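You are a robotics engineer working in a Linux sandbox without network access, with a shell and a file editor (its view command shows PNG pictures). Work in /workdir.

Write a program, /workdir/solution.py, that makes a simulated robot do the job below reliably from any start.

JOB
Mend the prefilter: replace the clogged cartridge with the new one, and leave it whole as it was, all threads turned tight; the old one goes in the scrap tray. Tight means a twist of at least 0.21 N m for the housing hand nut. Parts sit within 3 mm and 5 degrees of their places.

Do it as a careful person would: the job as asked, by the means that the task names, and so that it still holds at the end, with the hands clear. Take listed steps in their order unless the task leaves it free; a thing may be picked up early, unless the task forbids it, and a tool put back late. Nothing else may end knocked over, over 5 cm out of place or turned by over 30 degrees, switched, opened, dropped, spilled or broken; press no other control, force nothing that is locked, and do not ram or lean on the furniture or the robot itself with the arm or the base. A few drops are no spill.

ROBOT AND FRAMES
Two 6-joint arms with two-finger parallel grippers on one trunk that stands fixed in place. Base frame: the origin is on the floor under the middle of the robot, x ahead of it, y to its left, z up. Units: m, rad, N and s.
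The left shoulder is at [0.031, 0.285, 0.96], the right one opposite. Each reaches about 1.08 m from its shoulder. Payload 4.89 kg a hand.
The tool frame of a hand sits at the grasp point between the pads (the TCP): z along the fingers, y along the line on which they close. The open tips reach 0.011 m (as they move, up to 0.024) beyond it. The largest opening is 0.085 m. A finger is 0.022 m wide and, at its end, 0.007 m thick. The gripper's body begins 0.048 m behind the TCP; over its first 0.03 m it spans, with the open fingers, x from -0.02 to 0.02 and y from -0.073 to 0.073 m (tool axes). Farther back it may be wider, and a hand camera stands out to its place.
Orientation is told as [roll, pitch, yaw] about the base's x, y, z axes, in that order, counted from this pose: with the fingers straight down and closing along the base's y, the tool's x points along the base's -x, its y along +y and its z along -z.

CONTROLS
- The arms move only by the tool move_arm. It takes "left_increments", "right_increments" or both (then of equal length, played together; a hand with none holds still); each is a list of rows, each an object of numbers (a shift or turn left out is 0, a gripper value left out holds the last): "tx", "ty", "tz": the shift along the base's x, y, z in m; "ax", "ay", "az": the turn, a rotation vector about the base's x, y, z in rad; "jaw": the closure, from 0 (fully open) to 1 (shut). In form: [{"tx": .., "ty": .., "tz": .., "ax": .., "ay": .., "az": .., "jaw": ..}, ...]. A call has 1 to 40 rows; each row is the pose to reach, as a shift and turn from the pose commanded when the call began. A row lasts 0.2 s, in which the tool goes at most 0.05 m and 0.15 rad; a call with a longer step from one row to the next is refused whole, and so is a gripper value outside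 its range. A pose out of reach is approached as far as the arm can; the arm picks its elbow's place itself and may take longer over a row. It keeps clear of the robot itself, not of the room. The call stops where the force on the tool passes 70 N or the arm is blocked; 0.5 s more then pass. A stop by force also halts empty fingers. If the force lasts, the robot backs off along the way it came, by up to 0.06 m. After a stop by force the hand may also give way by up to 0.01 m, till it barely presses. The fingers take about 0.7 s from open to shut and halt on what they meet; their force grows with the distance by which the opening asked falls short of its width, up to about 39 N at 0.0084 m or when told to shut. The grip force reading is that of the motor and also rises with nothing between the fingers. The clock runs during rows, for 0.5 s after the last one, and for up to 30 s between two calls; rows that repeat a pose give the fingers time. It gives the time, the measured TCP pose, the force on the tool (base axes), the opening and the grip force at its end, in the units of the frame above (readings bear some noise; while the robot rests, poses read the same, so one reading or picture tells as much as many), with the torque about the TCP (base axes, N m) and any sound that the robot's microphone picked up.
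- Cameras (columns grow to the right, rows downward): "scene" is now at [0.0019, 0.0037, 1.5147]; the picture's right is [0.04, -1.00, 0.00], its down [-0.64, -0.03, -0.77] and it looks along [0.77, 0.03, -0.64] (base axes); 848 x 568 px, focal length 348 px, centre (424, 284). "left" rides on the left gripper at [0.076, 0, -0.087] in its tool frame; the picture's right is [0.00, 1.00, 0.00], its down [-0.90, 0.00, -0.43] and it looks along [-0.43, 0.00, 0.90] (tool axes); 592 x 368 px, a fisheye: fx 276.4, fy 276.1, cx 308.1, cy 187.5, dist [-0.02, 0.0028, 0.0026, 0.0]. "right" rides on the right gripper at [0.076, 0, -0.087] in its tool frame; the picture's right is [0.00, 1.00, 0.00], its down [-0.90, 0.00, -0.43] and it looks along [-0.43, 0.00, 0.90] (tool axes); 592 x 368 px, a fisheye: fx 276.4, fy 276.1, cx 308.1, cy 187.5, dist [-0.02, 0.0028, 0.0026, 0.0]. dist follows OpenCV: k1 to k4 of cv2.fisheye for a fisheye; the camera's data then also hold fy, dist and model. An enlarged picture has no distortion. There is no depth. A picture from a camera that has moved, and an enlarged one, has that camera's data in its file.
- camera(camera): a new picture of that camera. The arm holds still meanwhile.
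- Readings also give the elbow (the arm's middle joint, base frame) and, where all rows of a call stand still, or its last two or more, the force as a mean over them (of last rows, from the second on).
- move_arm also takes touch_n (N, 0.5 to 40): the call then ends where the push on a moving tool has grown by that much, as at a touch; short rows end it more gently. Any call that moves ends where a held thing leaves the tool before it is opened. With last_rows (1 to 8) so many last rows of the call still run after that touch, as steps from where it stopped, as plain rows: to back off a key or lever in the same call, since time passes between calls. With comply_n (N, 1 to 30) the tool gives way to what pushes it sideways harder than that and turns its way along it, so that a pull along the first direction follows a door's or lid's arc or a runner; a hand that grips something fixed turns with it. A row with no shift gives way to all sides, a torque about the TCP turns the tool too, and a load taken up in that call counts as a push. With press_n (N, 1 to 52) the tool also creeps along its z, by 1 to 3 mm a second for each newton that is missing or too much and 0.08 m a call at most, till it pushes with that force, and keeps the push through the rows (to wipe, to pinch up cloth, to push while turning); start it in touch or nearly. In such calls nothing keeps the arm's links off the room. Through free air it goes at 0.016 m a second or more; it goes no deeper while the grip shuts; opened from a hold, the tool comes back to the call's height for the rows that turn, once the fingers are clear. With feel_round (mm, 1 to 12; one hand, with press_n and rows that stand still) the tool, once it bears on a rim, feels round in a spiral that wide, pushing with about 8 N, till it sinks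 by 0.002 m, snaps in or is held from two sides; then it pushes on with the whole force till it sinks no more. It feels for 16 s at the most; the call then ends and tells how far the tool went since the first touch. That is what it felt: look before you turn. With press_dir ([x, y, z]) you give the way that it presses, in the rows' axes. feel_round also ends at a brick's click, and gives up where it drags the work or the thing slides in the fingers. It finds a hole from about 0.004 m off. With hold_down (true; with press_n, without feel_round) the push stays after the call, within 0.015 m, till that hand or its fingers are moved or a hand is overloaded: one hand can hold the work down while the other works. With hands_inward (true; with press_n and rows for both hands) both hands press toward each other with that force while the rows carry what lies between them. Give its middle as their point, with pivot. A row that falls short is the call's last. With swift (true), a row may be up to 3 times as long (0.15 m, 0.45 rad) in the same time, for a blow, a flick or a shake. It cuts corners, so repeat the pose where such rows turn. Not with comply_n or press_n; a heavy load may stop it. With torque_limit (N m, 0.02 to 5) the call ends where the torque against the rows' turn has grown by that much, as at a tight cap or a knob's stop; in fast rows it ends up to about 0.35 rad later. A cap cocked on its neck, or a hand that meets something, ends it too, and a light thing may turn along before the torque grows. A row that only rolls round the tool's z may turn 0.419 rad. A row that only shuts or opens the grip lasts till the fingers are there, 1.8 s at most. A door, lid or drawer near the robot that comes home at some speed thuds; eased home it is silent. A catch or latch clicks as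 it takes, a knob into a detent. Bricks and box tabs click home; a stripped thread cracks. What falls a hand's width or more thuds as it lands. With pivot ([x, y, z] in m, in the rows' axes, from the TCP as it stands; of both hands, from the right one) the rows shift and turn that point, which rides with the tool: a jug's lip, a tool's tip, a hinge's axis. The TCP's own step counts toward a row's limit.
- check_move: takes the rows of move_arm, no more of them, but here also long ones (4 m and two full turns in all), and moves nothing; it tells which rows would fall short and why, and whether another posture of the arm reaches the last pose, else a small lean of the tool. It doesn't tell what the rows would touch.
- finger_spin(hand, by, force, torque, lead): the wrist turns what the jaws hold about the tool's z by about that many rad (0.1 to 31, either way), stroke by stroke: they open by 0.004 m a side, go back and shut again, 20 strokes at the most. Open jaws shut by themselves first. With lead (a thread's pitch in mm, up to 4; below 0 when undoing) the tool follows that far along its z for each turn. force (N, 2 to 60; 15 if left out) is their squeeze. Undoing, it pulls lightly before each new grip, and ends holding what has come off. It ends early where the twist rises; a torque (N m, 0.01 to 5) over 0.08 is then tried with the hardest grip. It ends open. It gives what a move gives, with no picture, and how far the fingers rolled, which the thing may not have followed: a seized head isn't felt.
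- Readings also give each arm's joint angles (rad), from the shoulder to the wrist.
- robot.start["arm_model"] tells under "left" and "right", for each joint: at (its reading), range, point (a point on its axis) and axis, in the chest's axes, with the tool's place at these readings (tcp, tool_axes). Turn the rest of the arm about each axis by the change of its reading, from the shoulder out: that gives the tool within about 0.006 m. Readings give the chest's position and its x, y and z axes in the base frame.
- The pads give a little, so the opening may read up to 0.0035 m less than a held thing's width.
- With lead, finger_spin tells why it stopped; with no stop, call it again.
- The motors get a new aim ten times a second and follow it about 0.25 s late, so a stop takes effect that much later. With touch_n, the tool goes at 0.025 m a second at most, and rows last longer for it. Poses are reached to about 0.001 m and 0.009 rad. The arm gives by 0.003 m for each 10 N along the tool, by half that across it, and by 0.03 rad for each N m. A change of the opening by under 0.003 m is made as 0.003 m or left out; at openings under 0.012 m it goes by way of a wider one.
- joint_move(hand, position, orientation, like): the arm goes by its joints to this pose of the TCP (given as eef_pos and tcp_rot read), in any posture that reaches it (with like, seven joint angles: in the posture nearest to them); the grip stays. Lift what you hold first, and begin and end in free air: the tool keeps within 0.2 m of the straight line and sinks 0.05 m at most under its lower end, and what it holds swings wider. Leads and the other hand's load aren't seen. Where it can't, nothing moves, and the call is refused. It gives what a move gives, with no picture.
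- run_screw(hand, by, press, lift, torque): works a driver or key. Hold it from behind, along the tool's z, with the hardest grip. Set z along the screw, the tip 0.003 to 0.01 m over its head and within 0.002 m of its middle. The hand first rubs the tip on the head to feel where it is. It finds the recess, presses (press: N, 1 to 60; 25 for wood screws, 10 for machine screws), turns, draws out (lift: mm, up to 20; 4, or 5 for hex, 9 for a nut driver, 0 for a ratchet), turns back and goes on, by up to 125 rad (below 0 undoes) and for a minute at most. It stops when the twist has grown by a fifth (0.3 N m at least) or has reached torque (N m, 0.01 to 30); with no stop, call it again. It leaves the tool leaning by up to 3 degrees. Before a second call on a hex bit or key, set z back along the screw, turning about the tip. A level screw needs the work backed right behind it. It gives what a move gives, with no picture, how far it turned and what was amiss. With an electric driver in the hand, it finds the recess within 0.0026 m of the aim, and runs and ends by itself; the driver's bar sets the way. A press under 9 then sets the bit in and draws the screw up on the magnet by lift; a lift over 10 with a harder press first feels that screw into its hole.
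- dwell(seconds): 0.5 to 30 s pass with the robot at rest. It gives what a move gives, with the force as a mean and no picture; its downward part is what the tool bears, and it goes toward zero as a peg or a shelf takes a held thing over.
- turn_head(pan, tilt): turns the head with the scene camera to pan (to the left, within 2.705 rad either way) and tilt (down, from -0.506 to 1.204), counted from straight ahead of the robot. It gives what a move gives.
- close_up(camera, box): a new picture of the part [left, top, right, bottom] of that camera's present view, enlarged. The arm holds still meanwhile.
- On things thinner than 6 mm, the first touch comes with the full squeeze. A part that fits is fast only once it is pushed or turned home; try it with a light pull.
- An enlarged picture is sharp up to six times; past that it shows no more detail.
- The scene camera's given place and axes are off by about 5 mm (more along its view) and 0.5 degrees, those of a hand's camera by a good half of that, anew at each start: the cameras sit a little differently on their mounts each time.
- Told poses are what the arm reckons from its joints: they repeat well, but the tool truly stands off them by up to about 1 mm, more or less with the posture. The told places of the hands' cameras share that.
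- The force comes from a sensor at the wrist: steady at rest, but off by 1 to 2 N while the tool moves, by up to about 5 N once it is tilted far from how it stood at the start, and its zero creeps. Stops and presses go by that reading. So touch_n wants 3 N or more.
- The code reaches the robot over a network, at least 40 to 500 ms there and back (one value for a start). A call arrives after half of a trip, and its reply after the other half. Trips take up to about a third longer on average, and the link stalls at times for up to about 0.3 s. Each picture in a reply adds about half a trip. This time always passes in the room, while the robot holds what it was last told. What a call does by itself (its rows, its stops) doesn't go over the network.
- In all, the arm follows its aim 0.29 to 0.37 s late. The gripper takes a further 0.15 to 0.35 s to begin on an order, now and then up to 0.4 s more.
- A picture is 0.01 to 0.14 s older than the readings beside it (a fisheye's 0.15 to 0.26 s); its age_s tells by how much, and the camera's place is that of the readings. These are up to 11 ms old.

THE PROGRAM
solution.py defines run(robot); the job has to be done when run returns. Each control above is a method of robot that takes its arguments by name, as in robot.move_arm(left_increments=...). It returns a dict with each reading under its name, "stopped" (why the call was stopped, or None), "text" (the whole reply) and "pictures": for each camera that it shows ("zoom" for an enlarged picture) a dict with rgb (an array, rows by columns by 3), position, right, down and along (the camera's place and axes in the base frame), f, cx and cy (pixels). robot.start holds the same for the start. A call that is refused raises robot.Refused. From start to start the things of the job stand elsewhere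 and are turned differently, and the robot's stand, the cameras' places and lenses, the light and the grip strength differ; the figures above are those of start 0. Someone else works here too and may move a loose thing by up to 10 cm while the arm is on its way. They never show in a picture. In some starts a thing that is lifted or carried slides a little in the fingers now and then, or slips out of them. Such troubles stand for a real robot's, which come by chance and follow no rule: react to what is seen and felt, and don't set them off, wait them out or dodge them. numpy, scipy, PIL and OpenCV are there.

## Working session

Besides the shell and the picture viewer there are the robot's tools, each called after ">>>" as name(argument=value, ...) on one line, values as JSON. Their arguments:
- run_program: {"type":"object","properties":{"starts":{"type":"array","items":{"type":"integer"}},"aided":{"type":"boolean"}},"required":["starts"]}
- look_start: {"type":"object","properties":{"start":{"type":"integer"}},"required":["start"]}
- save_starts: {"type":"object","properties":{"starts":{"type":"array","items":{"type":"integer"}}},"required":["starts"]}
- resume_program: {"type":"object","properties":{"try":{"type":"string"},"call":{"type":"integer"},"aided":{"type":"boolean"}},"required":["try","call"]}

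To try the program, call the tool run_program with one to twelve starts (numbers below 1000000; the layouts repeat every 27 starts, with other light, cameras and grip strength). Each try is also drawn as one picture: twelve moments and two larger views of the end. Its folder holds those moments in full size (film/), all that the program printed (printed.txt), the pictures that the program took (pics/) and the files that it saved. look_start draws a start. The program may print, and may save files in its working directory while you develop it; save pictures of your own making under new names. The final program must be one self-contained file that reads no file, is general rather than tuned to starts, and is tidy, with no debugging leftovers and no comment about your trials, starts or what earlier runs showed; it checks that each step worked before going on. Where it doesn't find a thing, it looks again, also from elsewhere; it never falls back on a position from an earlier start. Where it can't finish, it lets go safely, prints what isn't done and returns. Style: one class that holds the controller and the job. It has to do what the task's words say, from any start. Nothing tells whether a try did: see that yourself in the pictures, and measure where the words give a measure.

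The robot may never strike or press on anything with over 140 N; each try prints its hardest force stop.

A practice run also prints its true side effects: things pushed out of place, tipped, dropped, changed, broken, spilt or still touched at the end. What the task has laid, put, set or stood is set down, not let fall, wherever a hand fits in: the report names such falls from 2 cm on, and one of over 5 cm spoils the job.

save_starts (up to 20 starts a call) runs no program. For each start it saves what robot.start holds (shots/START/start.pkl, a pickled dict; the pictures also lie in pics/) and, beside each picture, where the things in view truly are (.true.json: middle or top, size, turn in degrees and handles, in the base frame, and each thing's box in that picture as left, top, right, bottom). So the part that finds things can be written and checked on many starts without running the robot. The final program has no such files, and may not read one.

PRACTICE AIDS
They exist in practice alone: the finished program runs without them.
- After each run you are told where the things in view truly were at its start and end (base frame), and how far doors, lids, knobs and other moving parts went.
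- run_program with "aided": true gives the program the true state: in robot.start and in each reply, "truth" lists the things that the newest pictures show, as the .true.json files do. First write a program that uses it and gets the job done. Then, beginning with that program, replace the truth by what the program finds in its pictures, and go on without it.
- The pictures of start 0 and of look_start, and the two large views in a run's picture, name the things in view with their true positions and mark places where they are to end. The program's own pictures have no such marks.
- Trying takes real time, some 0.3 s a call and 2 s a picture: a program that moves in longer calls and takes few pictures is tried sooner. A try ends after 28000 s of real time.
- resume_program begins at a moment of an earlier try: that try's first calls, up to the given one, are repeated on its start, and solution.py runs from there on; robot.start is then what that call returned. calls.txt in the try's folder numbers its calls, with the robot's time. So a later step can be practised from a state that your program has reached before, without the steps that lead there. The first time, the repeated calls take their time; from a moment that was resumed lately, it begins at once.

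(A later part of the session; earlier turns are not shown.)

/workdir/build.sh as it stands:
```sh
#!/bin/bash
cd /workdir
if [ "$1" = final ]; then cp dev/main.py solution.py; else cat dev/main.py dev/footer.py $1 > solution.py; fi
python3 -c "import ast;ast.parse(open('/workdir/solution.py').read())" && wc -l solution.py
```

```bash
cd /workdir && sed -n 400,800p dev/main.py
```

```text
    def calibrate(self, camera, seen, known):
        """Learns the camera's error from a point whose place is known."""
        self.camera_errors[camera] += self.mount(camera)[1].T @ (seen - known)

    @staticmethod
    def project(view, points):
        ray = np.asarray(points) - view["position"]
        x, y, z = ray @ view["right"], ray @ view["down"], ray @ view["along"]
        if view.get("model") == "fisheye":
            off = np.hypot(x, y) + 1e-9
            angle = np.arctan2(off, z)
            scale = angle * np.polyval([*view["dist"][::-1], 1.0], angle * angle) / off
        else:
            scale = 1.0 / np.maximum(z, 1e-3)
        return np.stack([view["cx"] - 0.5 + view["f"] * x * scale,
                         view["cy"] - 0.5 + view.get("fy", view["f"]) * y * scale], -1)

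    @staticmethod
    def sample(image, pixels):
        flat = np.clip(pixels, -9, 9999).reshape(-1, 2).astype(np.float32)
        padded = np.pad(flat, ((0, -len(flat) % 1024), (0, 0))).reshape(-1, 1024, 2)
        values = cv2.remap(image, padded, None, cv2.INTER_LINEAR, borderValue=0).reshape(-1, *image.shape[2:])
        return values[:len(flat)].reshape(pixels.shape[:-1] + image.shape[2:])

    def shows(self, view, colour, points):
        return self.sample(view["colours"][colour], self.project(view, points))

    @staticmethod
    def colours(rgb):
        """How much each pixel looks like each material; the green bench sets the white balance."""
        rgb = cv2.GaussianBlur(rgb.astype(np.float32), (0, 0), 0.8) + 6.0
        red, blue = np.log(rgb[..., 0] / rgb[..., 1]), np.log(rgb[..., 2] / rgb[..., 1])
        light = rgb.max(-1)
        greenish = (red < -0.12) & (red > -0.55) & (blue < 0.02) & (blue > -0.35) & (light > 70)
        level, tint = 180.0, -0.28
        if greenish.mean() > 0.01:
            level, tint = np.median(light[greenish]), np.median(red[greenish])
        light = light / level
        not_green = ramp(red - tint, 0.08, 0.16)
        if level > 225:  # an overexposed bench pales to white, but unlike the leaflet it bears no print
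            blank = (not_green < 0.5) | (rgb[..., 1] > 250) & (blue - red > -0.015)
            not_green *= 1 - cv2.morphologyEx(blank.astype(np.uint8), cv2.MORPH_OPEN, np.ones((31, 31)))
        pale = ramp(red, 0.3, 0.2) * ramp(blue, -0.5, -0.4) * ramp(blue, 0.2, 0.1)
        maps = dict(
            bench=(1 - not_green) * ramp(red - tint, -0.35, -0.25) * ramp(blue, 0.08, 0.02) * ramp(light, 0.4, 0.55),
            blue=ramp(blue, 0.10, 0.22) * ramp(blue - red, 0.15, 0.3),
            red=ramp(red, 0.35, 0.55) * ramp(blue, -0.45, -0.3),
            white=not_green * pale * ramp(light, 0.35, 0.5),
            brown=ramp(red, 0.15, 0.3) * ramp(blue + 0.2 * red, -0.08, -0.18),
            copper=ramp(red, 0.15, 0.3) * ramp(blue, -0.35, -0.5) * ramp(light, 0.4, 0.6),
            dark=ramp(light, 0.62, 0.48) * ramp(np.abs(blue - red), 0.4, 0.25) * ramp(red, 0.4, 0.25))
        maps["soiled"] = np.maximum(maps["white"], maps["brown"])
        return {name: values.astype(np.float32) for name, values in maps.items()}

    @staticmethod
    def outline(eye, tops, axes, radius, length):
        """Points round the silhouettes of cylinders: top arc, side, foot arc, side."""
        rise = np.sum((eye - tops) * axes, -1, keepdims=True)
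        level = eye - tops - rise * axes
        half = np.arccos(np.minimum(radius / (np.linalg.norm(level, axis=-1, keepdims=True) + 1e-9), 1.0))
        s = (np.arange(6) + 0.5) / 6
        near, far = half * (2 * s - 1), half + 2 * (np.pi - half) * s
        angle = np.concatenate([np.where(rise > 0, far, near), -half + 0 * s,
                                np.where(rise < -length, far, near), half + 0 * s], -1)[..., None]
        depth = np.concatenate([0 * s, s, 1 + 0 * s, s])[:, None] * length
        radial = np.cos(angle) * unit(level)[:, None] + np.sin(angle) * np.cross(axes, unit(level))[:, None]
        return tops[:, None] + radius * radial - depth * axes[:, None]

    def match(self, view, part, tops, axes, margin):
        """The pose, among those given, whose silhouette has the part's colour inside and not outside."""
        spec = PARTS[part]
        tops, axes = (array.reshape(-1, 3) for array in np.broadcast_arrays(tops, axes))
        towards = unit(view["position"] - tops)
        rims = tops + spec["radius"] * unit(towards - np.sum(towards * axes, -1, keepdims=True) * axes)
        mantle = rims - np.array([0.25, 0.5, 0.75])[:, None, None] * spec["body"] * axes
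        likely = (self.shows(view, spec["side"], mantle).max(0) > 0.3) | (part == NUT)  # a low mantle may be hidden
        if not likely.any():
            return tops[0], axes[0], 0.0
        tops, axes = tops[likely], axes[likely]

        def likeness(grow):
            radius, length = spec["radius"] + grow, spec["body"] + 2 * grow
            points = self.outline(view["position"], tops + grow * axes, axes, radius, length)
            return self.shows(view, spec["colour"], points).mean(-1)

        scores = 0.7 * likeness(-margin) + 0.3 * likeness(-0.4 * min(spec["radius"], spec["body"])) - likeness(margin)
        best = np.argmax(scores)
        return tops[best], axes[best], scores[best]

    def edges(self, eye, spec, tops, axes):
        """Points on the edges of a part in these poses, the edges' directions, and which of them the eye sees."""
        rise = np.sum((eye - tops) * axes, -1, keepdims=True)
        level = eye - tops - rise * axes
        distance = np.linalg.norm(level, axis=-1, keepdims=True) + 1e-9
        rows = []
        for radius, depth in spec["rings"] + spec["bores"] + spec.get("roots", []):
            count = 36 if radius > 0.25 * spec["radius"] else 16
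            angle = (np.arange(count) + 0.5) * 2 * np.pi / count
            facing = (rise > 0.01) if depth == 0 else (rise < -depth - 0.01) & (depth >= spec["body"])
            near = np.cos(angle) > radius / distance
            if (radius, depth) in spec["rings"]:
                seen = facing | near
            else:
                seen = facing & (near | ((radius, depth) in spec["bores"]))
            rows.append(np.broadcast_arrays(angle, radius, depth, False, seen))
        count = int(spec["body"] / 0.004) + 1
        angle = np.arccos(np.minimum(spec["radius"] / distance, 1.0)) * np.repeat([-1, 1], count)
        depth = np.tile(np.arange(count) + 0.5, 2) * spec["body"] / count
        rows.append(np.broadcast_arrays(angle, spec["radius"], depth, True, distance > spec["radius"]))
        angle, radius, depth, wall, seen = (np.concatenate(column, -1)[..., None] for column in zip(*rows))
        axes, towards = axes[:, None], unit(level)[:, None]
        aside = np.cross(axes, towards)
        points = tops[:, None] + radius * (np.cos(angle) * towards + np.sin(angle) * aside) - depth * axes
        if self.base is not None:
            seen[(apart(points, self.base) < CUP_RADIUS) & (points[..., 2] < self.base[2] + CUP_RIM)] = False
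        return points, np.where(wall, axes, np.cos(angle) * aside - np.sin(angle) * towards), seen[..., 0]

    @staticmethod
    def gradients(rgb, blur):
        """The structure tensor of a picture: xx, xy and yy at each pixel."""
        down, right = np.gradient(np.log(cv2.GaussianBlur(rgb.astype(np.float32), (0, 0), blur) + 20), axis=(0, 1))
        return np.stack([(right * right).sum(-1), (right * down).sum(-1), (down * down).sum(-1)], -1)

    def trace(self, view, points, directions):
        """Edge points in the picture, and the edges' normals there."""
        pixels = self.project(view, points)
        return pixels, unit(self.project(view, points + 1e-4 * directions) - pixels)[..., ::-1] * [1, -1]

    def contrast(self, tensor, pixels, normals):
        """How much more the picture changes along the normals than across them."""
        xx, xy, yy = np.moveaxis(self.sample(tensor, pixels), -1, 0)
        x, y = np.moveaxis(normals, -1, 0)
        return (xx - yy) * (x * x - y * y) + 4 * xy * x * y

    def rate(self, view, spec, tops, axes):
        """For each pose, the share of the part's edges that run along edges of the picture."""
        tensor = self.gradients(view["rgb"], 2.0)
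        tensor /= tensor[..., :1] + tensor[..., 2:] + 0.012 ** 2
        scores = []
        for first in range(0, len(tops), 2000):
            batch = slice(first, first + 2000)
            points, directions, seen = self.edges(view["position"], spec, tops[batch], axes[batch])
            scores.append((self.contrast(tensor, *self.trace(view, points, directions)) * seen).sum(-1) / seen.sum(-1))
        return np.concatenate(scores)

    def snap(self, tensor, pixels, normals, reach):
        """The likeliest edge of the picture within reach of each pixel, and whether there is one."""
        steps = np.arange(-reach, reach + 0.1, 0.5)
        normal = normals[:, None]
        line = pixels[:, None] + steps[:, None] * normal
        sharp = np.mean([self.contrast(tensor, line + k * normal[..., ::-1] * [1, -1], normal) for k in (-2, 0, 2)], 0)
        sharp = np.sqrt(np.maximum(sharp, 0.0))
        peak = (sharp >= np.roll(sharp, 1, 1)) & (sharp > np.roll(sharp, -1, 1))
        peak &= (sharp > 0.008) & (np.abs(steps) < reach)
        merit = peak * np.sqrt(sharp) * np.exp(-0.85 * (steps / reach) ** 2)
        best = np.clip(merit.argmax(1), 1, len(steps) - 2)
        a, b, c = (sharp[np.arange(len(best)), best + k] for k in (-1, 0, 1))
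        offset = steps[best] + 0.25 * (a - c) / np.minimum(a - 2 * b + c, -1e-9)
        return pixels + offset[:, None] * normals, merit.max(1) > 0

    def refine(self, view, tensor, spec, top, axis, freedom):
        """Draws a pose onto the picture's edges along the rows of freedom (shift, turn); gives it with its support."""
        def moved(q):
            return top + (q @ freedom)[:3], Rotation.from_rotvec((q @ freedom)[3:])

        def misses(q):
            place, turn = moved(q)
            return np.sum((self.project(view, place + turn.apply(local)) - found) * normals, -1)[good]

        q = np.zeros(len(freedom))
        for reach in (5.0, 3.0, 2.5):
            place, turn = moved(q)
            edges = self.edges(view["position"], spec, place[None], turn.apply(axis)[None])
            points, directions, seen = (array[0] for array in edges)
            local = turn.inv().apply(points - place)
            pixels, normals = self.trace(view, points, directions)
            found, good = self.snap(tensor, pixels, normals, reach)
            good &= seen
            if good.sum() < 10:
                return top, axis, 0.0
            q = least_squares(lambda q: np.r_[misses(q), 0.5 * q], q, loss="cauchy", f_scale=0.7).x
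        place, turn = moved(q)
        return place, turn.apply(axis), np.exp(-0.5 * misses(q) ** 2).sum() / seen.sum()

    def fit(self, view, part, tops, axes, freedom):
        """Refines the best few of the poses given; gives the top, the axis and the quality of the best."""
        spec = PARTS[part]
        tops, axes = (array.reshape(-1, 3) for array in np.broadcast_arrays(tops, axes))
        scores = self.rate(view, spec, tops, axes)
        tensor = self.gradients(view["rgb"], 1.0)
        fits = []
        for _ in range(5):
            best = np.argmax(scores)
            fits.append(self.refine(view, tensor, spec, tops[best], axes[best], freedom))
            unlike = np.linalg.norm(tops - tops[best], axis=1) + 0.03 * np.linalg.norm(axes - axes[best], axis=1)
            scores[unlike < 0.003] = -1
        top, axis, support = max(fits, key=lambda found: found[2])
        return top, axis, (support + self.rate(view, spec, top[None], axis[None])[0]) / 2

    def close_look(self, camera, part, top, axis, margin):
        spec = PARTS[part]
        ends = top - np.outer([0.0, spec["body"]], axis)
        spans = 1.2 * (spec["radius"] * np.sqrt(np.maximum(1 - axis * axis, 0.0)) + margin)
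        return self.look(camera, np.array([ends + step for step in np.vstack([np.diag(spans), -np.diag(spans)])]))

    def inspect(self, camera, part, top, axis, spans, swings=(0.0, 0.0, 0.0)):
        """Fits a part that is within spans along, and swings about, the base's axes of a pose."""
        view = self.close_look(camera, part, top, axis, max(spans) + 0.004)
        half = 0.5 * PARTS[part]["body"]
        axes = Rotation.from_rotvec(grid(np.zeros(3), swings, 0.06).reshape(-1, 3)).apply(axis)
        step = 0.001 if len(axes) < 12 else 0.002
        tops = grid(top - half * axis, spans, step).reshape(-1, 1, 3) + half * axes
        return self.fit(view, part, tops, axes, np.diag([*spans, *[0.1 * any(swings)] * 3]))

    def measure(self, camera, part, top, axis, spans, swings=(0.0, 0.0, 0.0), least=GOOD_FIT):
        *pose, quality = self.inspect(camera, part, top, axis, spans, swings)
        if quality < least:
            self.missed[part].append(top)
            raise RuntimeError(f"the {camera} camera does not find the {part} where it should be")
        return pose

    def inspect_hold(self):
        """Checks that the part is still in the fingers, and measures how it sits there."""
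        hand, part, point, axis = self.held
        self.check_hold()
        position, frame = self.pose(hand)
        slide = min(SLIDE, PARTS[part]["body"])
        top, axis = position + frame @ point - 0.4 * slide * UP, frame @ axis
        view = self.close_look(hand, part, top, axis, 0.018)
        shifts = grid(np.zeros(3), (0.012, 0.0, 0.008 + 0.4 * slide), 0.001).reshape(-1, 3) @ frame.T
        turns = Rotation.from_rotvec(np.linspace(-0.32, 0.32, 17)[:, None] * frame[:, 1]).apply(axis)
        freedom = np.zeros((4, 6))
        freedom[:3, :3], freedom[3, 3:] = frame.T * [[0.01], [0.001], [0.01]], 0.1 * frame[:, 1]
        top, axis, quality = self.fit(view, part, top + shifts[:, None], turns, freedom)
        if quality > GOOD_FIT:
            self.held = (hand, part, frame.T @ (top - position), frame.T @ axis)

    def check_hold(self):
        hand, part, _, axis = self.held
        if abs(self.readings[hand + "_grip_width"] - grip_width(part, axis) + 0.0015) > 0.004:
            raise RuntimeError(f"the {part} is not in the fingers")

    # ------------------------------------------------------------------ finding things

    def spot_filter(self):
        """The housing's top as the scene camera sees it, or None."""
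        view = self.look("scene")
        _, _, stats, middles = cv2.connectedComponentsWithStats((view["colours"]["blue"] > 0.5).astype(np.uint8))
        tops = [np.zeros((0, 3))]
        for u, v in middles[1:][stats[1:, cv2.CC_STAT_AREA] > 60]:
            ray = unit((u - view["cx"]) * view["right"] + (v - view["cy"]) * view["down"] + view["f"] * view["along"])
            line = view["position"] + np.arange(0.7, 1.5, 0.02)[:, None] * ray + 0.04 * UP
            line = line[(line[:, 0] < 1.15) & (np.abs(line[:, 1]) < 0.6) & (line[:, 2] < 1.05)]
            tops += [grid(point, (0.0, 0.006, 0.009), 0.003).reshape(-1, 3) for point in line]
        tops = np.vstack(tops)
        for _ in range(3):
            if not len(tops):
                break
            guess = self.match(view, HOUSING, tops, UP, 0.004)[0]
            zoom = self.close_look("scene", HOUSING, guess, UP, 0.04)
            nearby = self.along_ray(zoom, guess, 0.3, 0.03, 0.0013)
            top, _, quality = self.fit(zoom, HOUSING, nearby, UP, 0.03 * np.eye(6)[:3])
            if quality > GOOD_FIT:
                return top
            tops = tops[np.linalg.norm(self.project(view, tops) - self.project(view, guess), axis=1) > 12]
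        return None

    @staticmethod
    def along_ray(view, point, depth, width, step):
        """Points round the line of sight through a point."""
        line = point + np.arange(-depth, depth, 10 * step)[:, None] * unit(point - view["position"])
        return grid(line[:, None, None, None], (0.0, 0.6 * width, width), step)

    def find_filter(self):
        """Finds the filter from the head, then measures it with a hand: two opposite views and a touch."""
        self.rest()
        self.base = None
        for pan in (0.0, 0.35, -0.35):
            self.call("turn_head", pan=pan, tilt=0.75)
            rough = self.spot_filter()
            if rough is not None:
                break
        else:
            raise RuntimeError("the filter is not to be seen")
        self.base = rough - PARTS[HOUSING]["seat"] * UP
        hand = self.nearer_hand()
        self.set_jaws(hand, 0.044)
        nearer = -0.05 * unit((rough - ARM_BASE[hand]) * [1, 1, 0])
        self.travel(hand, self.seat(NUT) + nearer + 0.1 * UP, self.plumb(hand, 0.0))
        nearby = self.along_ray(self.lens("scene"), rough, 0.06, 0.03, 0.0015)
        top = self.match(self.look(hand), HOUSING, nearby, UP, 0.002)[0]
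        top = self.measure(hand, HOUSING, top, UP, (0.014, 0.014, 0.02))[0] + PARTS[NUT]["height"] * UP
        sights = []
        for roll in (-np.pi / 2, np.pi / 2):
            self.base = top - PARTS[NUT]["seat"] * UP
            self.roll_to(hand, roll)
            self.go(hand, top + 0.038 * UP)
            sights.append(self.measure(hand, NUT, top, UP, (0.012, 0.012, 0.008))[0])
        top = np.mean(sights, 0)
        self.go(hand, top + 0.02 * UP, within=0.001)
        if self.feel_to(hand, top - 0.01 * UP, 4.0) < 0.002:
            raise RuntimeError("the fingers do not feel the housing")
        lid = np.r_[top[:2], self.pose(hand)[0][2] - FINGER_TIP]
        self.go(hand, top + 0.038 * UP)
        self.base = lid - PARTS[HOUSING]["seat"] * UP
        self.calibrate(hand, sights[1], self.seat(NUT))
        self.calibrate("scene", rough, lid)
        self.places = {part: (self.seat(part), UP) for part in (OLD, HOUSING, NUT)}
        return True

    def calibrate_other_hand(self):
        """Shows the filter, whose place is known by now, to the other hand's camera: from above, then close by."""
        self.survey(NUT)
        plan = self.plan_grip(HOUSING, hands=[hand for hand in HANDS if not self.camera_errors[hand].any()])
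        if plan:
            hand, frame, _ = plan
            self.travel(hand, self.base, frame)
            for part, gap in ((HOUSING, 0.07), (NUT, 0.03)):
                self.descend(hand, self.seat(part) + gap * UP)
                seen = self.measure(hand, part, self.seat(part), UP, (0.008, 0.008, 0.008))[0]
                self.calibrate(hand, seen, self.seat(part))
        return True

    def find_tray(self, view):
        """Updates the tray's rim from the red patch in a picture; tells whether it was seen."""
        step = 0.002
        points = grid(self.base + 0.5 * TRAY_RIM * UP, (0.35, 0.55, 0.0), step)[:, :, 0]
        red = (self.shows(view, "red", points) > 0.5).astype(np.uint8)
        red = cv2.morphologyEx(red, cv2.MORPH_OPEN, np.ones((3, 3)))
        red = cv2.morphologyEx(red, cv2.MORPH_CLOSE, np.ones((9, 9)))
        patches = cv2.findContours(red, cv2.RETR_EXTERNAL, cv2.CHAIN_APPROX_SIMPLE)[0]
        patch = max(patches, key=cv2.contourArea, default=None)
        if patch is None or cv2.contourArea(patch) * step ** 2 < 0.008:
            return False
        corners = cv2.boxPoints(cv2.minAreaRect(patch))[:, ::-1] * step + points[0, 0, :2]
        corners = corners.mean(0) + 0.92 * (corners - corners.mean(0))
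        self.tray = np.c_[corners, np.full(4, self.base[2] + TRAY_RIM)]
        return True

    def map_bench(self, view):
        """Notes the direction of the pipes, the foot of the leaflet, and where the bench is free."""
        around = grid(np.zeros(3), (0.07, 0.07, 0.0), 0.002).reshape(-1, 3)
        around = around[np.linalg.norm(around, axis=1) < 0.07]
        copper = self.shows(view, "copper", self.base + 0.028 * UP + around)
        angle = np.angle(np.sum(copper * (around[:, 0] + 1j * around[:, 1]) ** 2)) / 2
        self.pipes = np.array([np.cos(angle), np.sin(angle), 0.0])
        step = 0.003
        points = grid(self.base, (0.35, 0.6, 0.0), step)[:, :, 0]
        free = cv2.medianBlur((self.shows(view, "bench", points) > 0.5).astype(np.uint8), 7)
        wide = cv2.findNonZero(cv2.morphologyEx(free, cv2.MORPH_OPEN, np.ones((11, 11))))
        if wide is None:
            raise RuntimeError("the bench is not to be seen")
        whole = cv2.fillConvexPoly(np.zeros_like(free), cv2.convexHull(wide), 1)
        room, inland = (step * cv2.distanceTransform(np.pad(mask, 1), cv2.DIST_L2, 5)[1:-1, 1:-1]
                        for mask in (free, whole))
        self.bench = (points.reshape(-1, 3), room.ravel(), inland.ravel())
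        hidden = whole * (free == 0) * (self.shows(view, "red", points) < 0.5) * (points[..., 0] > self.base[0] + 0.09)
        paper = cv2.morphologyEx(hidden, cv2.MORPH_OPEN, np.ones((25, 25)))
        feet = np.array([points[column.argmax(), k] for k, column in enumerate(paper.T) if k % 5 == 0 and column.any()])
        if len(feet) > 10:
            line = np.polyval(siegelslopes(feet[:, 0], feet[:, 1]), feet[:, 1])
            self.leaflet = np.c_[line, feet[:, 1:]][feet[:, 0] < line + 0.04]

    def floors(self, view, part):
        """Points of the bench and of the tray's floor where the part may be."""
        points, _, inland = self.bench
        points = points[(inland > 0.015) & (apart(points, self.base) < 0.55)]
        ring = points[:, None] + (PARTS[part]["radius"] + 0.008) * BEARINGS[::5]
        red = self.shows(view, "red", ring).mean(1)
        points[red > 0.3] += TRAY_FLOOR * UP
        possible = (self.shows(view, "bench", ring).mean(1) + red > 0.2) & (apart(points, self.base) > 0.05)
        for other, (top, _) in self.places.items():
            if other != part:
                possible &= apart(points, top) > 0.03
        for foot in self.leaflet:
            possible &= (points[:, 0] < foot[0] - 0.008) | (np.abs(points[:, 1] - foot[1]) > 0.01)
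        return points[possible]

    def search_bench(self, camera, view, part, sought=True):
        """Finds by colour where a part may rest, and takes a close look there; gives its pose or None."""
        spec = PARTS[part]
        floors = self.floors(view, part)
        sights = []
        for tilt in spec["tilts"]:
            axes = np.sin(tilt) * BEARINGS[::3] + np.cos(tilt) * UP
            axes, swing = (axes[:1], 0.0) if is_vertical(axes[0]) else (axes, np.pi)
            middles = floors + (rest_height(part, tilt) - 0.5 * spec["body"] * np.cos(tilt)) * UP
            middles = middles[self.shows(view, spec["colour"], middles) > 0.3]
            for _ in range(3):
                if not len(middles):
                    break
                guess, axis, score = self.match(view, part, middles[:, None] + 0.5 * spec["body"] * axes, axes, 0.0025)
                if score < 0.3:
                    break
                middles = middles[apart(middles, guess - 0.5 * spec["body"] * axis) > 0.02]
                spans = (0.014, 0.012, 0.0) if swing else (0.026, 0.016, 0.0)
                top, axis, quality = self.inspect(camera, part, guess, axis, spans, (0.0, 0.0, swing))
                score = self.match(view, part, top, axis, 0.0025)[2]
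                merit = quality + 0.3 * score
                doubts = sum(apart(top, place) < 0.006 for place in self.missed[part])
                if quality > GOOD_FIT and score > 0.25 and merit > 0.7 and doubts < (2 if camera in HANDS else 1):
```

```bash
cd /workdir && sed -n 800,1189p dev/main.py; cat dev/footer.py
```

```text
                if quality > GOOD_FIT and score > 0.25 and merit > 0.7 and doubts < (2 if camera in HANDS else 1):
                    sights.append((merit - 0.01 * tilt, top, axis))
                    break
            if tilt == 0 and part not in self.upset and (sights or not sought):
                break
        return max(sights, key=lambda sight: sight[0])[1:] if sights else None

    def search_rod(self, camera, view, part):
        """Looks for a part on the rod, where it may hang higher than its seat; gives its pose or None."""
        swings = self.wobble(part, UP)
        spans = (0.0, 0.005 + 0.02 * swings[0], 0.024)
        top, axis, quality = self.inspect(camera, part, self.seat(part) + 0.02 * UP, UP, spans, swings)
        return (top, axis) if quality > GOOD_FIT else None

    def wobble(self, part, axis):
        """How far a part may be turned from the pose in which it is expected."""
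        if not is_vertical(axis):
            return 0.0, 0.0, 0.25
        return (0.18, 0.18, 0.0) if part in self.upset and self.on_rod(part) else (0.0, 0.0, 0.0)

    def overview(self):
        return self.look("scene", grid(self.base, (0.27, 0.54, 0.0), 0.27))

    def viewpoints(self):
        """Pictures of the bench from one place after another: the head first, then the hands."""
        self.rest()
        view = self.overview()
        self.map_bench(view)
        self.find_tray(view)
        yield "scene", view
        for hand in HANDS:
            for side in (0.28, 0.1):
                self.travel(hand, self.base + [-0.12, side * OUTWARD[hand], 0.28], attitude(0.0, 0.12))
                view = self.look(hand)
                if self.tray is None:
                    self.find_tray(view)
                yield hand, view
            self.rest()

    def survey(self, part):
        """Looks over the bench with the hands aside, notes where the loose parts are, and finds the part."""
        first, second = (self.search_rod, self.search_bench)[::1 if self.on_rod(part) else -1]
        for camera, view in self.viewpoints():
            pose = first(camera, view, part) or second(camera, view, part)
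            if pose:
                self.places[part] = pose
            for other in PARTS:
                if camera == "scene" and other != part and not self.on_rod(other):
                    sight = self.search_bench(camera, view, other, sought=False)
                    if sight:
                        self.places[other] = sight
            if pose and self.tray is not None:
                self.rest()
                return
        self.places.pop(part, None)
        raise RuntimeError(f"the {part if self.tray is not None else 'scrap tray'} is not to be seen")

    # ------------------------------------------------------------------ the thread

    def plumb(self, hand, roll):
        """Tool axes straight down over the rod, with the last joint at this roll."""
        frame = attitude(0.0, 0.0)
        return attitude(roll - self.wrist(hand, self.base, frame)[1], 0.0)

    def sweep(self, hand, angle, climb, first=(), last=(), **options):
        """Rolls the plumb tool about its own axis while it climbs; tells whether it was stopped."""
        count = int(abs(angle) / 0.4) + 1
        steps = np.outer([*np.arange(1, count + 1) / count, 1.0], [0, 0, climb, 0, 0, angle])
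        return self.play(hand, [*steps, *(steps[-1] + [0, 0, lift, 0, 0, 0] for lift in last)], first, **options)

    def roll_to(self, hand, roll, first=()):
        self.sweep(hand, roll - self.wrist(hand, *self.pose(hand))[1], 0.0, first)

    def regrip(self, hand, roll, top):
        """Opens, winds the wrist back to roll and shuts on the nut again, whose top is at this height."""
        self.roll_to(hand, roll, first=[{"jaw": 0.48}])
        aim = grip_point(NUT, np.r_[self.base[:2], top], UP, attitude(0.0, 0.0), PARTS[NUT]["grip"])
        if np.linalg.norm(self.pose(hand)[0] - aim) > 0.0007:
            self.go(hand, aim, self.plumb(hand, roll))
        self.set_jaws(hand, 0.0)
        if not 0.026 < self.readings[hand + "_grip_width"] < 0.036:
            raise RuntimeError("the fingers miss the nut")

    def unscrew(self, hand, top):
        """Undoes the nut stroke by stroke until a light pull lifts it."""
        lead = PITCH * STROKE / (2 * np.pi)
        for _ in range(12):
            self.regrip(hand, -STROKE / 2, top)
            slack = self.readings[hand + "_contact_force"][2]
            start = self.pose(hand)[0][2]
            if self.sweep(hand, STROKE, lead, last=[0.002] * 3):
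                raise RuntimeError("the nut does not turn")
            top = min(top + lead, self.seat(NUT)[2] + THREAD_LENGTH)
            pull = slack - self.readings[hand + "_contact_force"][2]
            if pull < 2.5 and self.pose(hand)[0][2] - start > lead + 0.001:
                if self.feel_to(hand, self.pose(hand)[0] + 0.014 * UP, 6.0) < 0.004:
                    return
        raise RuntimeError("the nut does not come off")

    def screw_down(self, hand, top):
        """Runs the nut down its thread with long sweeps, and tightens it with short, careful strokes."""
        lead = PITCH * STROKE / (2 * np.pi)
        while top > self.seat(NUT)[2] + 0.003:
            self.regrip(hand, STROKE / 2, top)
            starting = top > self.seat(NUT)[2] + THREAD_LENGTH - 0.003
            if self.sweep(hand, -STROKE, -lead - 0.001 * starting, torque_limit=0.12):
                break
            top -= lead
        self.regrip(hand, 1.5, top)
        if not any(self.tighten(hand, 12.0) and self.tighten(hand, 1.5) for _ in range(4)):
            raise RuntimeError("the nut does not come tight")

    def tighten(self, hand, angle):
        reply = self.call("finger_spin", hand=hand, by=angle, lead=PITCH * 1000, torque=TWIST)
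        return "rose to the torque" in (reply["stopped"] or "")

    # ------------------------------------------------------------------ handling parts

    def hover(self, hand, part, position, frame):
        """Stops the open hand over a position, clear of the part, and measures the part from there."""
        top, axis = self.places[part]
        fixed = self.on_rod(part)
        height = max(extent(part, top, axis)[1], self.base[2] + ROD_TIP * fixed) + 0.04
        self.set_jaws(hand, open_width(part, frame.T @ axis))
        self.travel(hand, position, frame)
        self.descend(hand, np.r_[position[:2], height])
        spans = (0.01, 0.01, 0.01) if fixed else (0.016, 0.016, 0.003)
        return self.measure(hand, part, top, axis, spans, self.wobble(part, axis))

    def approach(self, part, plan):
        """Brings an open hand round the part, looking again on the way; gives the hand."""
        if not plan:
            raise RuntimeError(f"no grip gets at the {part}")
        hand, frame, depth = plan
        top, axis = self.places[part]
        seen, turned = self.hover(hand, part, grip_point(part, top, axis, frame, depth), frame)
        if not is_vertical(axis):
            frame = Rotation.from_rotvec(np.angle(complex(*turned[:2]) / complex(*axis[:2])) * UP).as_matrix() @ frame
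        position = grip_point(part, seen, turned, frame, depth)
        self.go(hand, np.r_[position[:2], self.pose(hand)[0][2]], frame, within=0.002)
        self.descend(hand, position)
        swings = np.minimum(self.wobble(part, axis), 0.05)
        top, axis = self.measure(hand, part, seen, turned, (0.006, 0.006, 0.002), swings, 0.8 * GOOD_FIT)
        if apart(top, self.base) < 0.002:
            top[:2] = self.base[:2]
        self.places[part] = (top, axis)
        self.go(hand, grip_point(part, top, axis, frame, depth), frame, within=0.0007)
        return hand

    def descend(self, hand, position):
        if self.pose(hand)[0][2] > position[2] + 0.003 and self.feel_to(hand, position, 5.0) > 0.004:
            raise RuntimeError(f"the {hand} hand meets something on its way down")

    def lift(self, hand, part):
        """Takes the part that the open hand stands round, and lifts it clear."""
        top, axis = self.places[part]
        position, frame = self.pose(hand)
        point, axis = frame.T @ (top - position), frame.T @ axis
        axis = unit(axis * ([0, 1, 0] if by_ends(axis) else [1, 0, 1]))  # the fingers square it and centre it
        point[1] = axis[1] * PARTS[part]["height"] / 2
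        hold = (hand, part, point, axis)
        if part == NUT and self.on_rod(NUT):
            self.unscrew(hand, top[2])
            self.held = hold
        else:
            self.set_jaws(hand, 0.0)
            self.held = hold
            self.check_hold()
            if self.feel_to(hand, position + 0.015 * UP, 20.0) > 0.006:
                self.release()
                raise RuntimeError(f"the {part} is stuck")
        self.rise(hand, self.travel_height(frame, self.held))
        self.check_hold()
        self.missed[part].clear()

    def carry(self, top, gap, tilt=0.0):
        """Carries the held part until it hangs gap short of its place; the housing goes back as it was turned."""
        hand, part, point, axis = self.held
        self.places[part] = (top, UP)
        yaw = yaw_of(self.pose(hand)[1])
        as_found = yaw - self.swivel if part == HOUSING and part not in self.upset and self.on_rod(part) else None
        _, position, frame = self.stance(hand, part, (point, axis), top, tilt, self.obstacles(part), as_found)
        if position is None:
            raise RuntimeError(f"the {hand} hand cannot take the {part} to its place")
        if part == HOUSING:
            self.swivel += yaw_of(frame) - yaw
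        self.places[part] = (position + frame @ point, frame @ axis)
        self.travel(hand, position + gap * UP, frame)
        self.descend(hand, position + gap * UP)

    def line_up(self, gap, within=0.003):
        """Measures the hold and sets the part square over its place; gives the tool's position for that place."""
        self.inspect_hold()
        hand, part, point, axis = self.held
        top, wanted = self.places[part]
        frame = self.pose(hand)[1]
        frame = Rotation.from_rotvec(np.cross(frame @ axis, wanted)).as_matrix() @ frame
        self.go(hand, top - frame @ point + gap * UP, frame, within=within)
        return top - frame @ point

    def release(self):
        hand, part, _, axis = self.held
        self.set_jaws(hand, open_width(part, axis))
        self.held = None

    def set_down(self, floor, tilt=0.0):
        """Brings the held part to rest on a point of the bench or of the tray."""
        hand, part = self.held[:2]
        self.carry(floor + rest_height(part, tilt) * UP, SLIDE, tilt)
        if abs(self.feel_to(hand, self.line_up(0.02) - 0.012 * UP, 4.0) - 0.012) > 0.005:
            raise RuntimeError(f"the {part} does not come to rest where it should")
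        self.check_hold()
        self.release()

    def park(self, tilt=0.0):
        self.set_down(self.free_spot(*self.held[:2])[0], tilt)

    def stand_up(self, part):
        """Moves a fallen or far part to a free spot, as nearly upright as one grip can bring it."""
        for tilt in PARTS[part]["tilts"]:
            plan = self.plan_grip(part, tilt=tilt)
            if plan or tilt == resting_tilt(part, self.places[part][1]):
                break
        if plan:
            self.lift(self.approach(part, plan), part)
            self.park(tilt)
        else:
            self.drag_free(part)

    def drag_free(self, part):
        """Draws a part that no grip gets at towards the open, under the tips of the shut fingers."""
        top, axis = self.places[part]
        things = self.obstacles(part)
        ends = top - np.outer([0.0, 0.5, 1.0], PARTS[part]["body"] * axis)
        crest = np.r_[ends[1, :2], extent(part, top, axis)[1]]
        drawn = ends + np.multiply.outer([0.3 * DRAG, DRAG], BEARINGS)[:, :, None]
        room = (apart(drawn[..., None, :], things[:, :3]) - things[:, 3]).min((2, 3))
        spot = self.free_spot(self.nearer_hand(), part)[0]
        way = BEARINGS[np.argmax(np.minimum(room, 0.05).sum(0) + 0.005 * BEARINGS @ unit(spot - crest))]
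        frames = itertools.starmap(attitude, itertools.product(YAWS, LEANS))
        poses = [(abs(way @ frame[:, 1]), crest - FINGER_TIP * frame[:, 2], frame) for frame in frames]
        plans = {hand: self.best_pose(hand, part, poses, 0.0, things) for hand in HANDS}
        hand = min(HANDS, key=lambda name: plans[name][0])
        _, position, frame = plans[hand]
        if position is None:
            self.missed[part].append(top)
            raise RuntimeError(f"the {part} is out of reach")
        position = position + (self.hover(hand, part, position, frame)[0] - top) * [1, 1, 0] - 0.003 * way
        self.set_jaws(hand, 0.0)
        self.go(hand, position + 0.012 * UP, frame)
        self.feel_to(hand, position - 0.006 * UP, 3.0)
        self.play(hand, np.linspace(np.zeros(6), np.r_[DRAG * way, 0, 0, 0], 16), press_n=3, press_dir=[0, 0, -1])
        self.upset.add(part)

    def slide_on(self):
        """Lowers the held part over the rod; where it catches, it is lined up anew and then feels for the hole."""
        hand, part = self.held[:2]
        top = self.seat(part) + THREAD_LENGTH * (part == NUT) * UP
        gap = self.base[2] + ROD_TIP + 0.012 + PARTS[part]["height"] - top[2]
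        self.carry(top, gap + SLIDE - 0.012)
        for caught in range(4):
            position = self.line_up(gap, 0.003 if caught else 0.001)
            if self.feel_to(hand, position - 0.004 * UP, 5.0) > 0.0065 and caught:
                self.play(hand, np.zeros((3, 6)), press_n=8, feel_round=4, press_dir=[0, 0, -1])
            gap = self.pose(hand)[0][2] - position[2] + 0.004
            if gap < 0.0065:
                break
        else:
            raise RuntimeError(f"the {part} does not go over the rod")
        self.check_hold()
        if part != NUT:
            self.feel_to(hand, self.pose(hand)[0] - 0.006 * UP, 12.0)
        self.release()

    def put_away(self):
        """Puts the held part down on a free spot or, failing that, right where it is."""
        hand, part, _, axis = self.held
        tilt = resting_tilt(part, self.pose(hand)[1] @ axis)
        for tries_left in (2, 1, 0):
            if not self.held or self.readings[hand + "_grip_width"] < 0.015:
                break
            try:
                if tries_left:
                    self.rise(hand, self.travel_height(self.pose(hand)[1], self.held))
                    self.map_bench(self.overview())
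                    return self.park(tilt)
                self.feel_to(hand, np.r_[self.pose(hand)[0][:2], self.base[2] + FINGER_TIP], 4.0)
            except RuntimeError as trouble:
                print(f"Could not yet put the {part} down: {trouble}")
        self.upset.add(part)
        self.held = None

    def let_go(self):
        if self.held:
            self.put_away()
        for hand in HANDS:
            if self.readings[hand + "_finger_force"] > 5:
                self.set_jaws(hand, self.readings[hand + "_grip_width"] + 0.016)

    # ------------------------------------------------------------------ the job

    def in_tray(self, part):
        top, axis = self.places[part]
        middle = tuple(map(float, top - 0.5 * PARTS[part]["height"] * axis))
        return cv2.pointPolygonTest(self.tray[:, :2].astype(np.float32), middle[:2], True) > 0.012

    def stands_at(self, hand, part, top, tolerance):
        """Draws the hand back and looks whether the part stands upright at top."""
        self.rise(hand, max(top[2], self.base[2] + ROD_TIP * self.on_rod(part)) + 0.04)
        return np.linalg.norm(self.measure(hand, part, top, UP, (0.008, 0.008, 0.008))[0] - top) < tolerance

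    def take_off(self, part):
        self.survey(part)
        if self.on_rod(part):
            hand = self.approach(part, self.plan_grip(part, leans=[0.0] if part == NUT else LEANS))
            self.lift(hand, part)
            self.park()
            return self.stands_at(hand, part, self.places[part][0], 0.008)
        if self.in_tray(part):
            self.stand_up(part)
            self.survey(part)
        return not self.in_tray(part)

    def scrap(self):
        self.survey(OLD)
        if self.in_tray(OLD):
            return True
        floor, tilt = self.tray.mean(0) + (TRAY_FLOOR - TRAY_RIM) * UP, resting_tilt(OLD, self.places[OLD][1])
        plan = self.plan_grip(OLD, floor + rest_height(OLD, tilt) * UP, tilt)
        if plan:
            self.lift(self.approach(OLD, plan), OLD)
            self.set_down(floor, tilt)
        else:
            self.stand_up(OLD)
        self.survey(OLD)
        return self.in_tray(OLD)

    def put_on(self, part):
        for _ in range(5):
            self.survey(part)
            upright = resting_tilt(part, self.places[part][1]) == 0
            plan = upright and self.plan_grip(part, self.seat(part), leans=[0.0] if part == NUT else LEANS)
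            if plan:
                break
            self.stand_up(part)
        hand = self.approach(part, plan)
        over_seat = self.places[part][0][2] - self.seat(part)[2]
        threaded = part == NUT and self.on_rod(NUT) and over_seat < THREAD_LENGTH + 0.002
        if not threaded:
            self.lift(hand, part)
            self.slide_on()
        if part == NUT:
            self.screw_down(hand, self.places[NUT][0][2])
        return self.stands_at(hand, part, self.seat(part), 0.0025)

    def run(self):
        steps = [
            ("find the filter", self.find_filter),
            ("check the second hand's camera", self.calibrate_other_hand),
            ("undo the hand nut", lambda: self.take_off(NUT)),
            ("take the housing off", lambda: self.take_off(HOUSING)),
            ("put the clogged cartridge in the scrap tray", self.scrap),
            ("fit the new cartridge", lambda: self.put_on(NEW)),
            ("put the housing back", lambda: self.put_on(HOUSING)),
            ("screw the hand nut tight", lambda: self.put_on(NUT)),
        ]
        undone, blocked = [], False
        for name, step in steps:
            if blocked or not self.attempt(name, step):
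                undone.append(name)
                blocked = blocked or step != self.scrap or self.on_rod(OLD)
        self.attempt("take the hands clear", lambda: self.rest() or True)
        if undone:
            print("Not done:", "; ".join(undone))

    def attempt(self, name, step):
        for _ in range(6):
            try:
                self.let_go()
                if step():
                    print("Done:", name)
                    return True
                print(f"Could not yet {name}: the check afterwards failed")
            except (RuntimeError, self.robot.Refused) as trouble:
                print(f"Could not yet {name}: {trouble}")
        return False


def run(robot):
    PrefilterJob(robot).run()


# ---- development logging ----
import time as _time, traceback as _tb
_NAMES = {NUT: "housing hand nut", HOUSING: "filter housing", OLD: "clogged cartridge", NEW: "new cartridge"}
_T = {}
_N = [0]
_r = lambda v, n=4: np.round(np.asarray(v, float), n).tolist()
_LOG = open("log.txt", "w")
def _log(*a):
    _LOG.write(" ".join(map(str, a)) + "\n"); _LOG.flush()
import builtins as _b
def print(*a):
    _log(*a)
    if not a[0].startswith("Done"): _b.print("#%d" % _N[0], " ".join(a)[:170])
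def _truth_top(part):
    t = _T.get(_NAMES[part])
    return None if t is None else np.array([t["centre"][0], t["centre"][1], t["foot_top_z"][1]])
def _wrap():
    P = PrefilterJob
    call, fit, match = P.call, P.fit, P.match
    def call2(self, control, **a):
        rep = call(self, control, **a)
        _N[0] += 1
        for t in rep.get("truth") or []:
            _T[t["name"]] = t
        who = [f.name for f in _tb.extract_stack()[:-1] if f.name not in ("run", "attempt", "<lambda>", "play", "move", "<module>", "call2") and hasattr(P, f.name)]
        h = a.get("hand") or ("left" if "left_increments" in a else "right" if "right_increments" in a else None)
        s = "#%d %s %s" % (_N[0], rep.get("time_s", ""), ">".join(who[-3:]))
        if h:
            g = lambda k: rep.get(h + k)
            s += " %s p%s r%s F%s Tz%s w%s" % (h[0].upper(), g("_eef_pos"), g("_tcp_rot"), g("_contact_force"), g("_wrist_torque")[2], g("_grip_width"))
            extra = [l for l in rep["text"].split("\n") if not l.startswith(("left_", "right_", "chest", "head", "time_s", "left joints", "right joints")) and l != rep["stopped"] and not l.startswith("stops so far")]
            if rep["stopped"]: s += " STOP " + rep["stopped"][:90]
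            if extra: s += " " + str(extra)
        else:
            s += " %s %s" % (control, a)
        _log(s.replace(", ", ","))
        return rep
    def fit2(self, view, part, tops, axes, freedom):
        o = fit(self, view, part, tops, axes, freedom)
        t = _truth_top(part)
        _log("     fit", part, _r(o[0]), "axis", _r(o[1][:2], 3), "q %.2f" % o[2], "moved", _r((o[0] - tops.reshape(-1, 3).mean(0)) * 1e3, 1), "" if t is None else "ERR %s tilt %s" % (_r((o[0] - t) * 1e3, 1), _T[_NAMES[part]].get("tilt")))
        return o
    def match2(self, view, part, tops, axes, margin):
        o = match(self, view, part, tops, axes, margin)
        t = _truth_top(part)
        _log("     match", part, _r(o[0]), _r(o[1], 2), "score %.2f" % o[2], "" if t is None else "err %s" % _r((o[0] - t) * 1e3, 1))
        return o
    P.call, P.fit, P.match = call2, fit2, match2
    cal = P.calibrate
    def cal2(self, camera, seen, known):
        cal(self, camera, seen, known)
        _log("     calibrate", camera, _r(self.camera_errors[camera] * 1e3, 2), "base", _r(self.base))
    P.calibrate = cal2
    ft = P.find_tray
    def ft2(self, view):
        o = ft(self, view)
        t = _T.get("scrap tray")
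        _log("     tray", o, self.tray is not None and _r(self.tray.mean(0), 3), self.tray is not None and _r([apart(self.tray[0], self.tray[1]), apart(self.tray[1], self.tray[2])], 3), t and t["centre"], "pipes", self.pipes is not None and _r(self.pipes, 2))
        return o
    P.find_tray = ft2
_wrap()
```

```bash
cd /workdir && ls runs | tail -20 && python3 dev/mkresume.py 031_start127:151 031_start134:312 && sed -n 148,156p runs/031_start127/calls.txt | cut -c1-160 && sed -n 308,316p runs/031_start134/calls.txt | cut -c1-160
```

```text
030_start117
030_start118
030_start119
030_start120
030_start121
030_start122
030_start123
031_start124
031_start125
031_start126
031_start127
031_start128
031_start129
031_start130
031_start131
031_start132
031_start133
031_start134
031_start140
033_start112
1284 solution.py
031_start127:151 315.6 [0.7998, -0.1094, 0.7402] 5 {'new cartridge'}
031_start134:312 546.1 [0.8001, -0.0099, 0.7401] 6 {'hand nut'}
148 309.1 s move_arm
149 310.6 s move_arm
150 314.2 s move_arm
151 315.6 s move_arm
152 316.9 s move_arm
153 320.3 s move_arm
154 320.5 s close_up
155 320.7 s close_up
156 322.0 s close_up
308 537.2 s move_arm
309 539.2 s move_arm
310 540.8 s move_arm
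311 544.3 s move_arm
312 546.1 s move_arm
313 547.7 s move_arm
314 551.4 s move_arm
315 551.5 s close_up
316 551.7 s close_up
```

>>> resume_program(try="031_start127", call=151, aided=true)

```text
start 127: the program ran to its end; ended at 983 s after 304 calls; force stops 0; side effects: none; picture: runs/034_start127/film.png
truly, at the start (base frame, m): new cartridge middle [0.793, -0.267, 0.772], turned -146.0 degrees; filter housing middle [0.8, -0.11, 0.813], turned -90.0 degrees; housing hand nut middle [0.8, -0.11, 0.861], turned -90.0 degrees; scrap tray inside top [0.743, 0.115, 0.744], turned 7.0 degrees; scrap tray middle [0.743, 0.115, 0.755], turned -83.0 degrees
truly, at the end (base frame, m): new cartridge middle [0.8, -0.11, 0.806], turned 4.0 degrees; filter housing middle [0.801, -0.11, 0.813], turned 142.0 degrees; housing hand nut middle [0.8, -0.11, 0.861], turned 155.0 degrees; clogged cartridge middle [0.749, 0.116, 0.776], turned -72.0 degrees; scrap tray inside top [0.743, 0.115, 0.744], turned 7.0 degrees
#83 Could not yet put the housing back: the housing has slipped out of the fingers
#159 Could not yet screw the hand nut tight: the hand nut has slipped out of the fingers
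#211 Could not yet screw the hand nut tight: the hand nut has slipped out of the fingers
```

>>> resume_program(try="031_start134", call=312, aided=true)

```text
start 134: the program ran to its end; ended at 936 s after 168 calls; force stops 0; side effects: none; picture: runs/035_start134/film.png
truly, at the start (base frame, m): new cartridge middle [0.853, -0.264, 0.772], turned 118.0 degrees; filter housing middle [0.8, -0.01, 0.813], turned -90.0 degrees; housing hand nut middle [0.8, -0.01, 0.861], turned -90.0 degrees; scrap tray inside top [0.798, 0.176, 0.744], turned 7.0 degrees
truly, at the end (base frame, m): filter housing middle [0.8, -0.01, 0.813], turned -88.0 degrees; housing hand nut middle [0.8, -0.01, 0.861], turned -15.0 degrees; clogged cartridge middle [0.8, 0.178, 0.776], turned -75.0 degrees; scrap tray inside top [0.798, 0.176, 0.744], turned 7.0 degrees
#16 Could not yet put the housing back: the right camera does not find the housing where it should be
#106 Could not yet screw the hand nut tight: the hand nut has slipped out of the fingers
```

```bash
cd /workdir && for r in 034_start127 035_start134; do echo == $r; grep -n -E "leant|Could not|Done|rose to the torque|STOP" runs/$r/log.txt | grep -v "touch" | cut -c1-220 | head -40; done
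```

```text
== 034_start127
67:#32 385.1 park>set_down>feel_to R p[0.8175,-0.2675,0.7934] r[-0.009,0.749,-1.159] F[1.7,-0.6,3.2] Tz0.15 w0.0437 STOP stopped in row 2 (right hand): the force on the tool changed by as much as was asked; the 
130:#61 440.6 put_on>slide_on>feel_to R p[0.8004,-0.109,0.8286] r[0.0,-0.002,0.209] F[-0.1,0.3,-0.4] Tz0.0 w0.0429 STOP stopped in row 7 (right hand): the force on the tool changed by as much as was asked; the 
136:Done: fit the new cartridge
166:#83 478.9 carry>travel>go R p[0.8806,-0.4291,0.9602] r[-0.002,0.002,-0.208] F[0.2,0.3,-0.5] Tz0.0 w0.0403 STOP stopped in row 4 (right hand): the held thing left the tool; the commanded pose is now the ['heard: thud'
167:Could not yet put the housing back: the housing has slipped out of the fingers
224:#112 545.5 park>set_down>feel_to R p[0.8198,-0.2687,0.7679] r[0.003,-0.831,-0.007] F[-1.9,1.1,-0.8] Tz-0.03 w0.0577 STOP stopped in row 2 (right hand): the force on the tool changed by as much as was asked; the 
275:#138 596.3 put_on>slide_on>feel_to R p[0.8004,-0.1096,0.8405] r[0.002,0.007,0.211] F[0.2,-0.1,0.2] Tz0.01 w0.0567 STOP stopped in row 7 (right hand): the force on the tool changed by as much as was asked; the 
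276:#139 597.6 put_on>slide_on>feel_to R p[0.8005,-0.1094,0.8405] r[0.002,0.007,0.211] F[-0.1,0.0,1.1] Tz-0.02 w0.0567 STOP stopped in row 2 (right hand): the force on the tool changed by as much as was asked; the 
281:Done: put the housing back
307:#159 635.8 carry>travel>go R p[0.8062,-0.2284,0.9212] r[0.0,-0.006,0.07] F[0.2,-0.6,-0.8] Tz-0.02 w0.0 STOP stopped in row 12 (right hand): the held thing left the tool; the commanded pose is now th ['heard: thud']
308:Could not yet screw the hand nut tight: the hand nut has slipped out of the fingers
363:#186 697.0 park>set_down>feel_to R p[0.8665,-0.2415,0.7678] r[0.002,0.019,0.105] F[-0.1,0.0,1.3] Tz0.0 w0.0296 STOP stopped in row 2 (right hand): the force on the tool changed by as much as was asked; the 
419:#211 744.2 carry>travel>go R p[0.8242,-0.1573,0.9219] r[0.004,0.002,0.171] F[0.1,-0.2,-0.3] Tz0.02 w0.0 STOP stopped in row 8 (right hand): the held thing left the tool; the commanded pose is now the ['heard: thud']
420:Could not yet screw the hand nut tight: the hand nut has slipped out of the fingers
482:#240 803.7 park>set_down>feel_to R p[0.8645,-0.2419,0.7674] r[0.007,-0.085,0.107] F[-0.2,-0.1,-0.1] Tz0.02 w0.0312 STOP stopped in row 2 (right hand): the force on the tool changed by as much as was asked; the 
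542:#268 858.8 put_on>slide_on>feel_to R p[0.7994,-0.1095,0.8867] r[0.0,0.002,0.204] F[0.3,-0.1,1.0] Tz-0.01 w0.0296 STOP stopped in row 3 (right hand): the force on the tool changed by as much as was asked; the 
569:#295 963.2 put_on>screw_down>tighten R p[0.7999,-0.1096,0.8799] r[0.002,-0.003,-0.005] F[0.2,-0.2,0.1] Tz-0.01 w0.0455 STOP the twist at the wrist rose to the torque asked for ['fingers rolled: 5.707','strokes: 4','s
570:#296 975.6 put_on>screw_down>tighten R p[0.8,-0.1096,0.8799] r[0.002,-0.004,-0.028] F[-0.1,0.0,0.0] Tz-0.01 w0.0445 STOP the twist at the wrist rose to the torque asked for ['fingers rolled: 0.0','strokes: 2','stoppe
574:Done: screw the hand nut tight
577:Done: take the hands clear
== 035_start134
48:Could not yet put the housing back: the right camera does not find the housing where it should be
129:#49 634.1 put_on>slide_on>feel_to R p[0.7995,-0.0105,0.8392] r[-0.002,0.004,0.31] F[1.1,-0.2,0.4] Tz0.02 w0.0572 STOP stopped in row 7 (right hand): the force on the tool changed by as much as was asked; the 
135:Done: put the housing back
191:#80 698.3 park>set_down>feel_to R p[0.8468,-0.1723,0.7691] r[-0.005,0.778,-1.051] F[-1.4,2.4,-0.9] Tz0.08 w0.032 STOP stopped in row 2 (right hand): the force on the tool changed by as much as was asked; the 
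240:#106 759.9 carry>travel>go R p[0.8297,-0.1525,0.9277] r[0.001,0.002,-1.958] F[0.6,0.1,-0.3] Tz0.03 w0.0 STOP stopped in row 16 (right hand): the held thing left the tool; the commanded pose is now th ['heard: thud']
241:Could not yet screw the hand nut tight: the hand nut has slipped out of the fingers
298:#133 814.5 put_on>slide_on>feel_to R p[0.8002,-0.0101,0.8854] r[0.0,-0.002,0.316] F[0.5,0.2,0.5] Tz0.02 w0.03 STOP stopped in row 3 (right hand): the force on the tool changed by as much as was asked; the 
324:#159 915.0 put_on>screw_down>tighten R p[0.8,-0.0098,0.8798] r[0.0,0.003,0.189] F[0.8,-0.3,-0.9] Tz-0.01 w0.0444 STOP the twist at the wrist rose to the torque asked for ['fingers rolled: 5.515','strokes: 4','stopped
325:#160 927.8 put_on>screw_down>tighten R p[0.8001,-0.0098,0.8798] r[0.0,0.002,0.152] F[0.8,-0.7,-1.0] Tz0.0 w0.0444 STOP the twist at the wrist rose to the torque asked for ['fingers rolled: 0.0','strokes: 2','stopped:
329:Done: screw the hand nut tight
332:Done: take the hands clear
```

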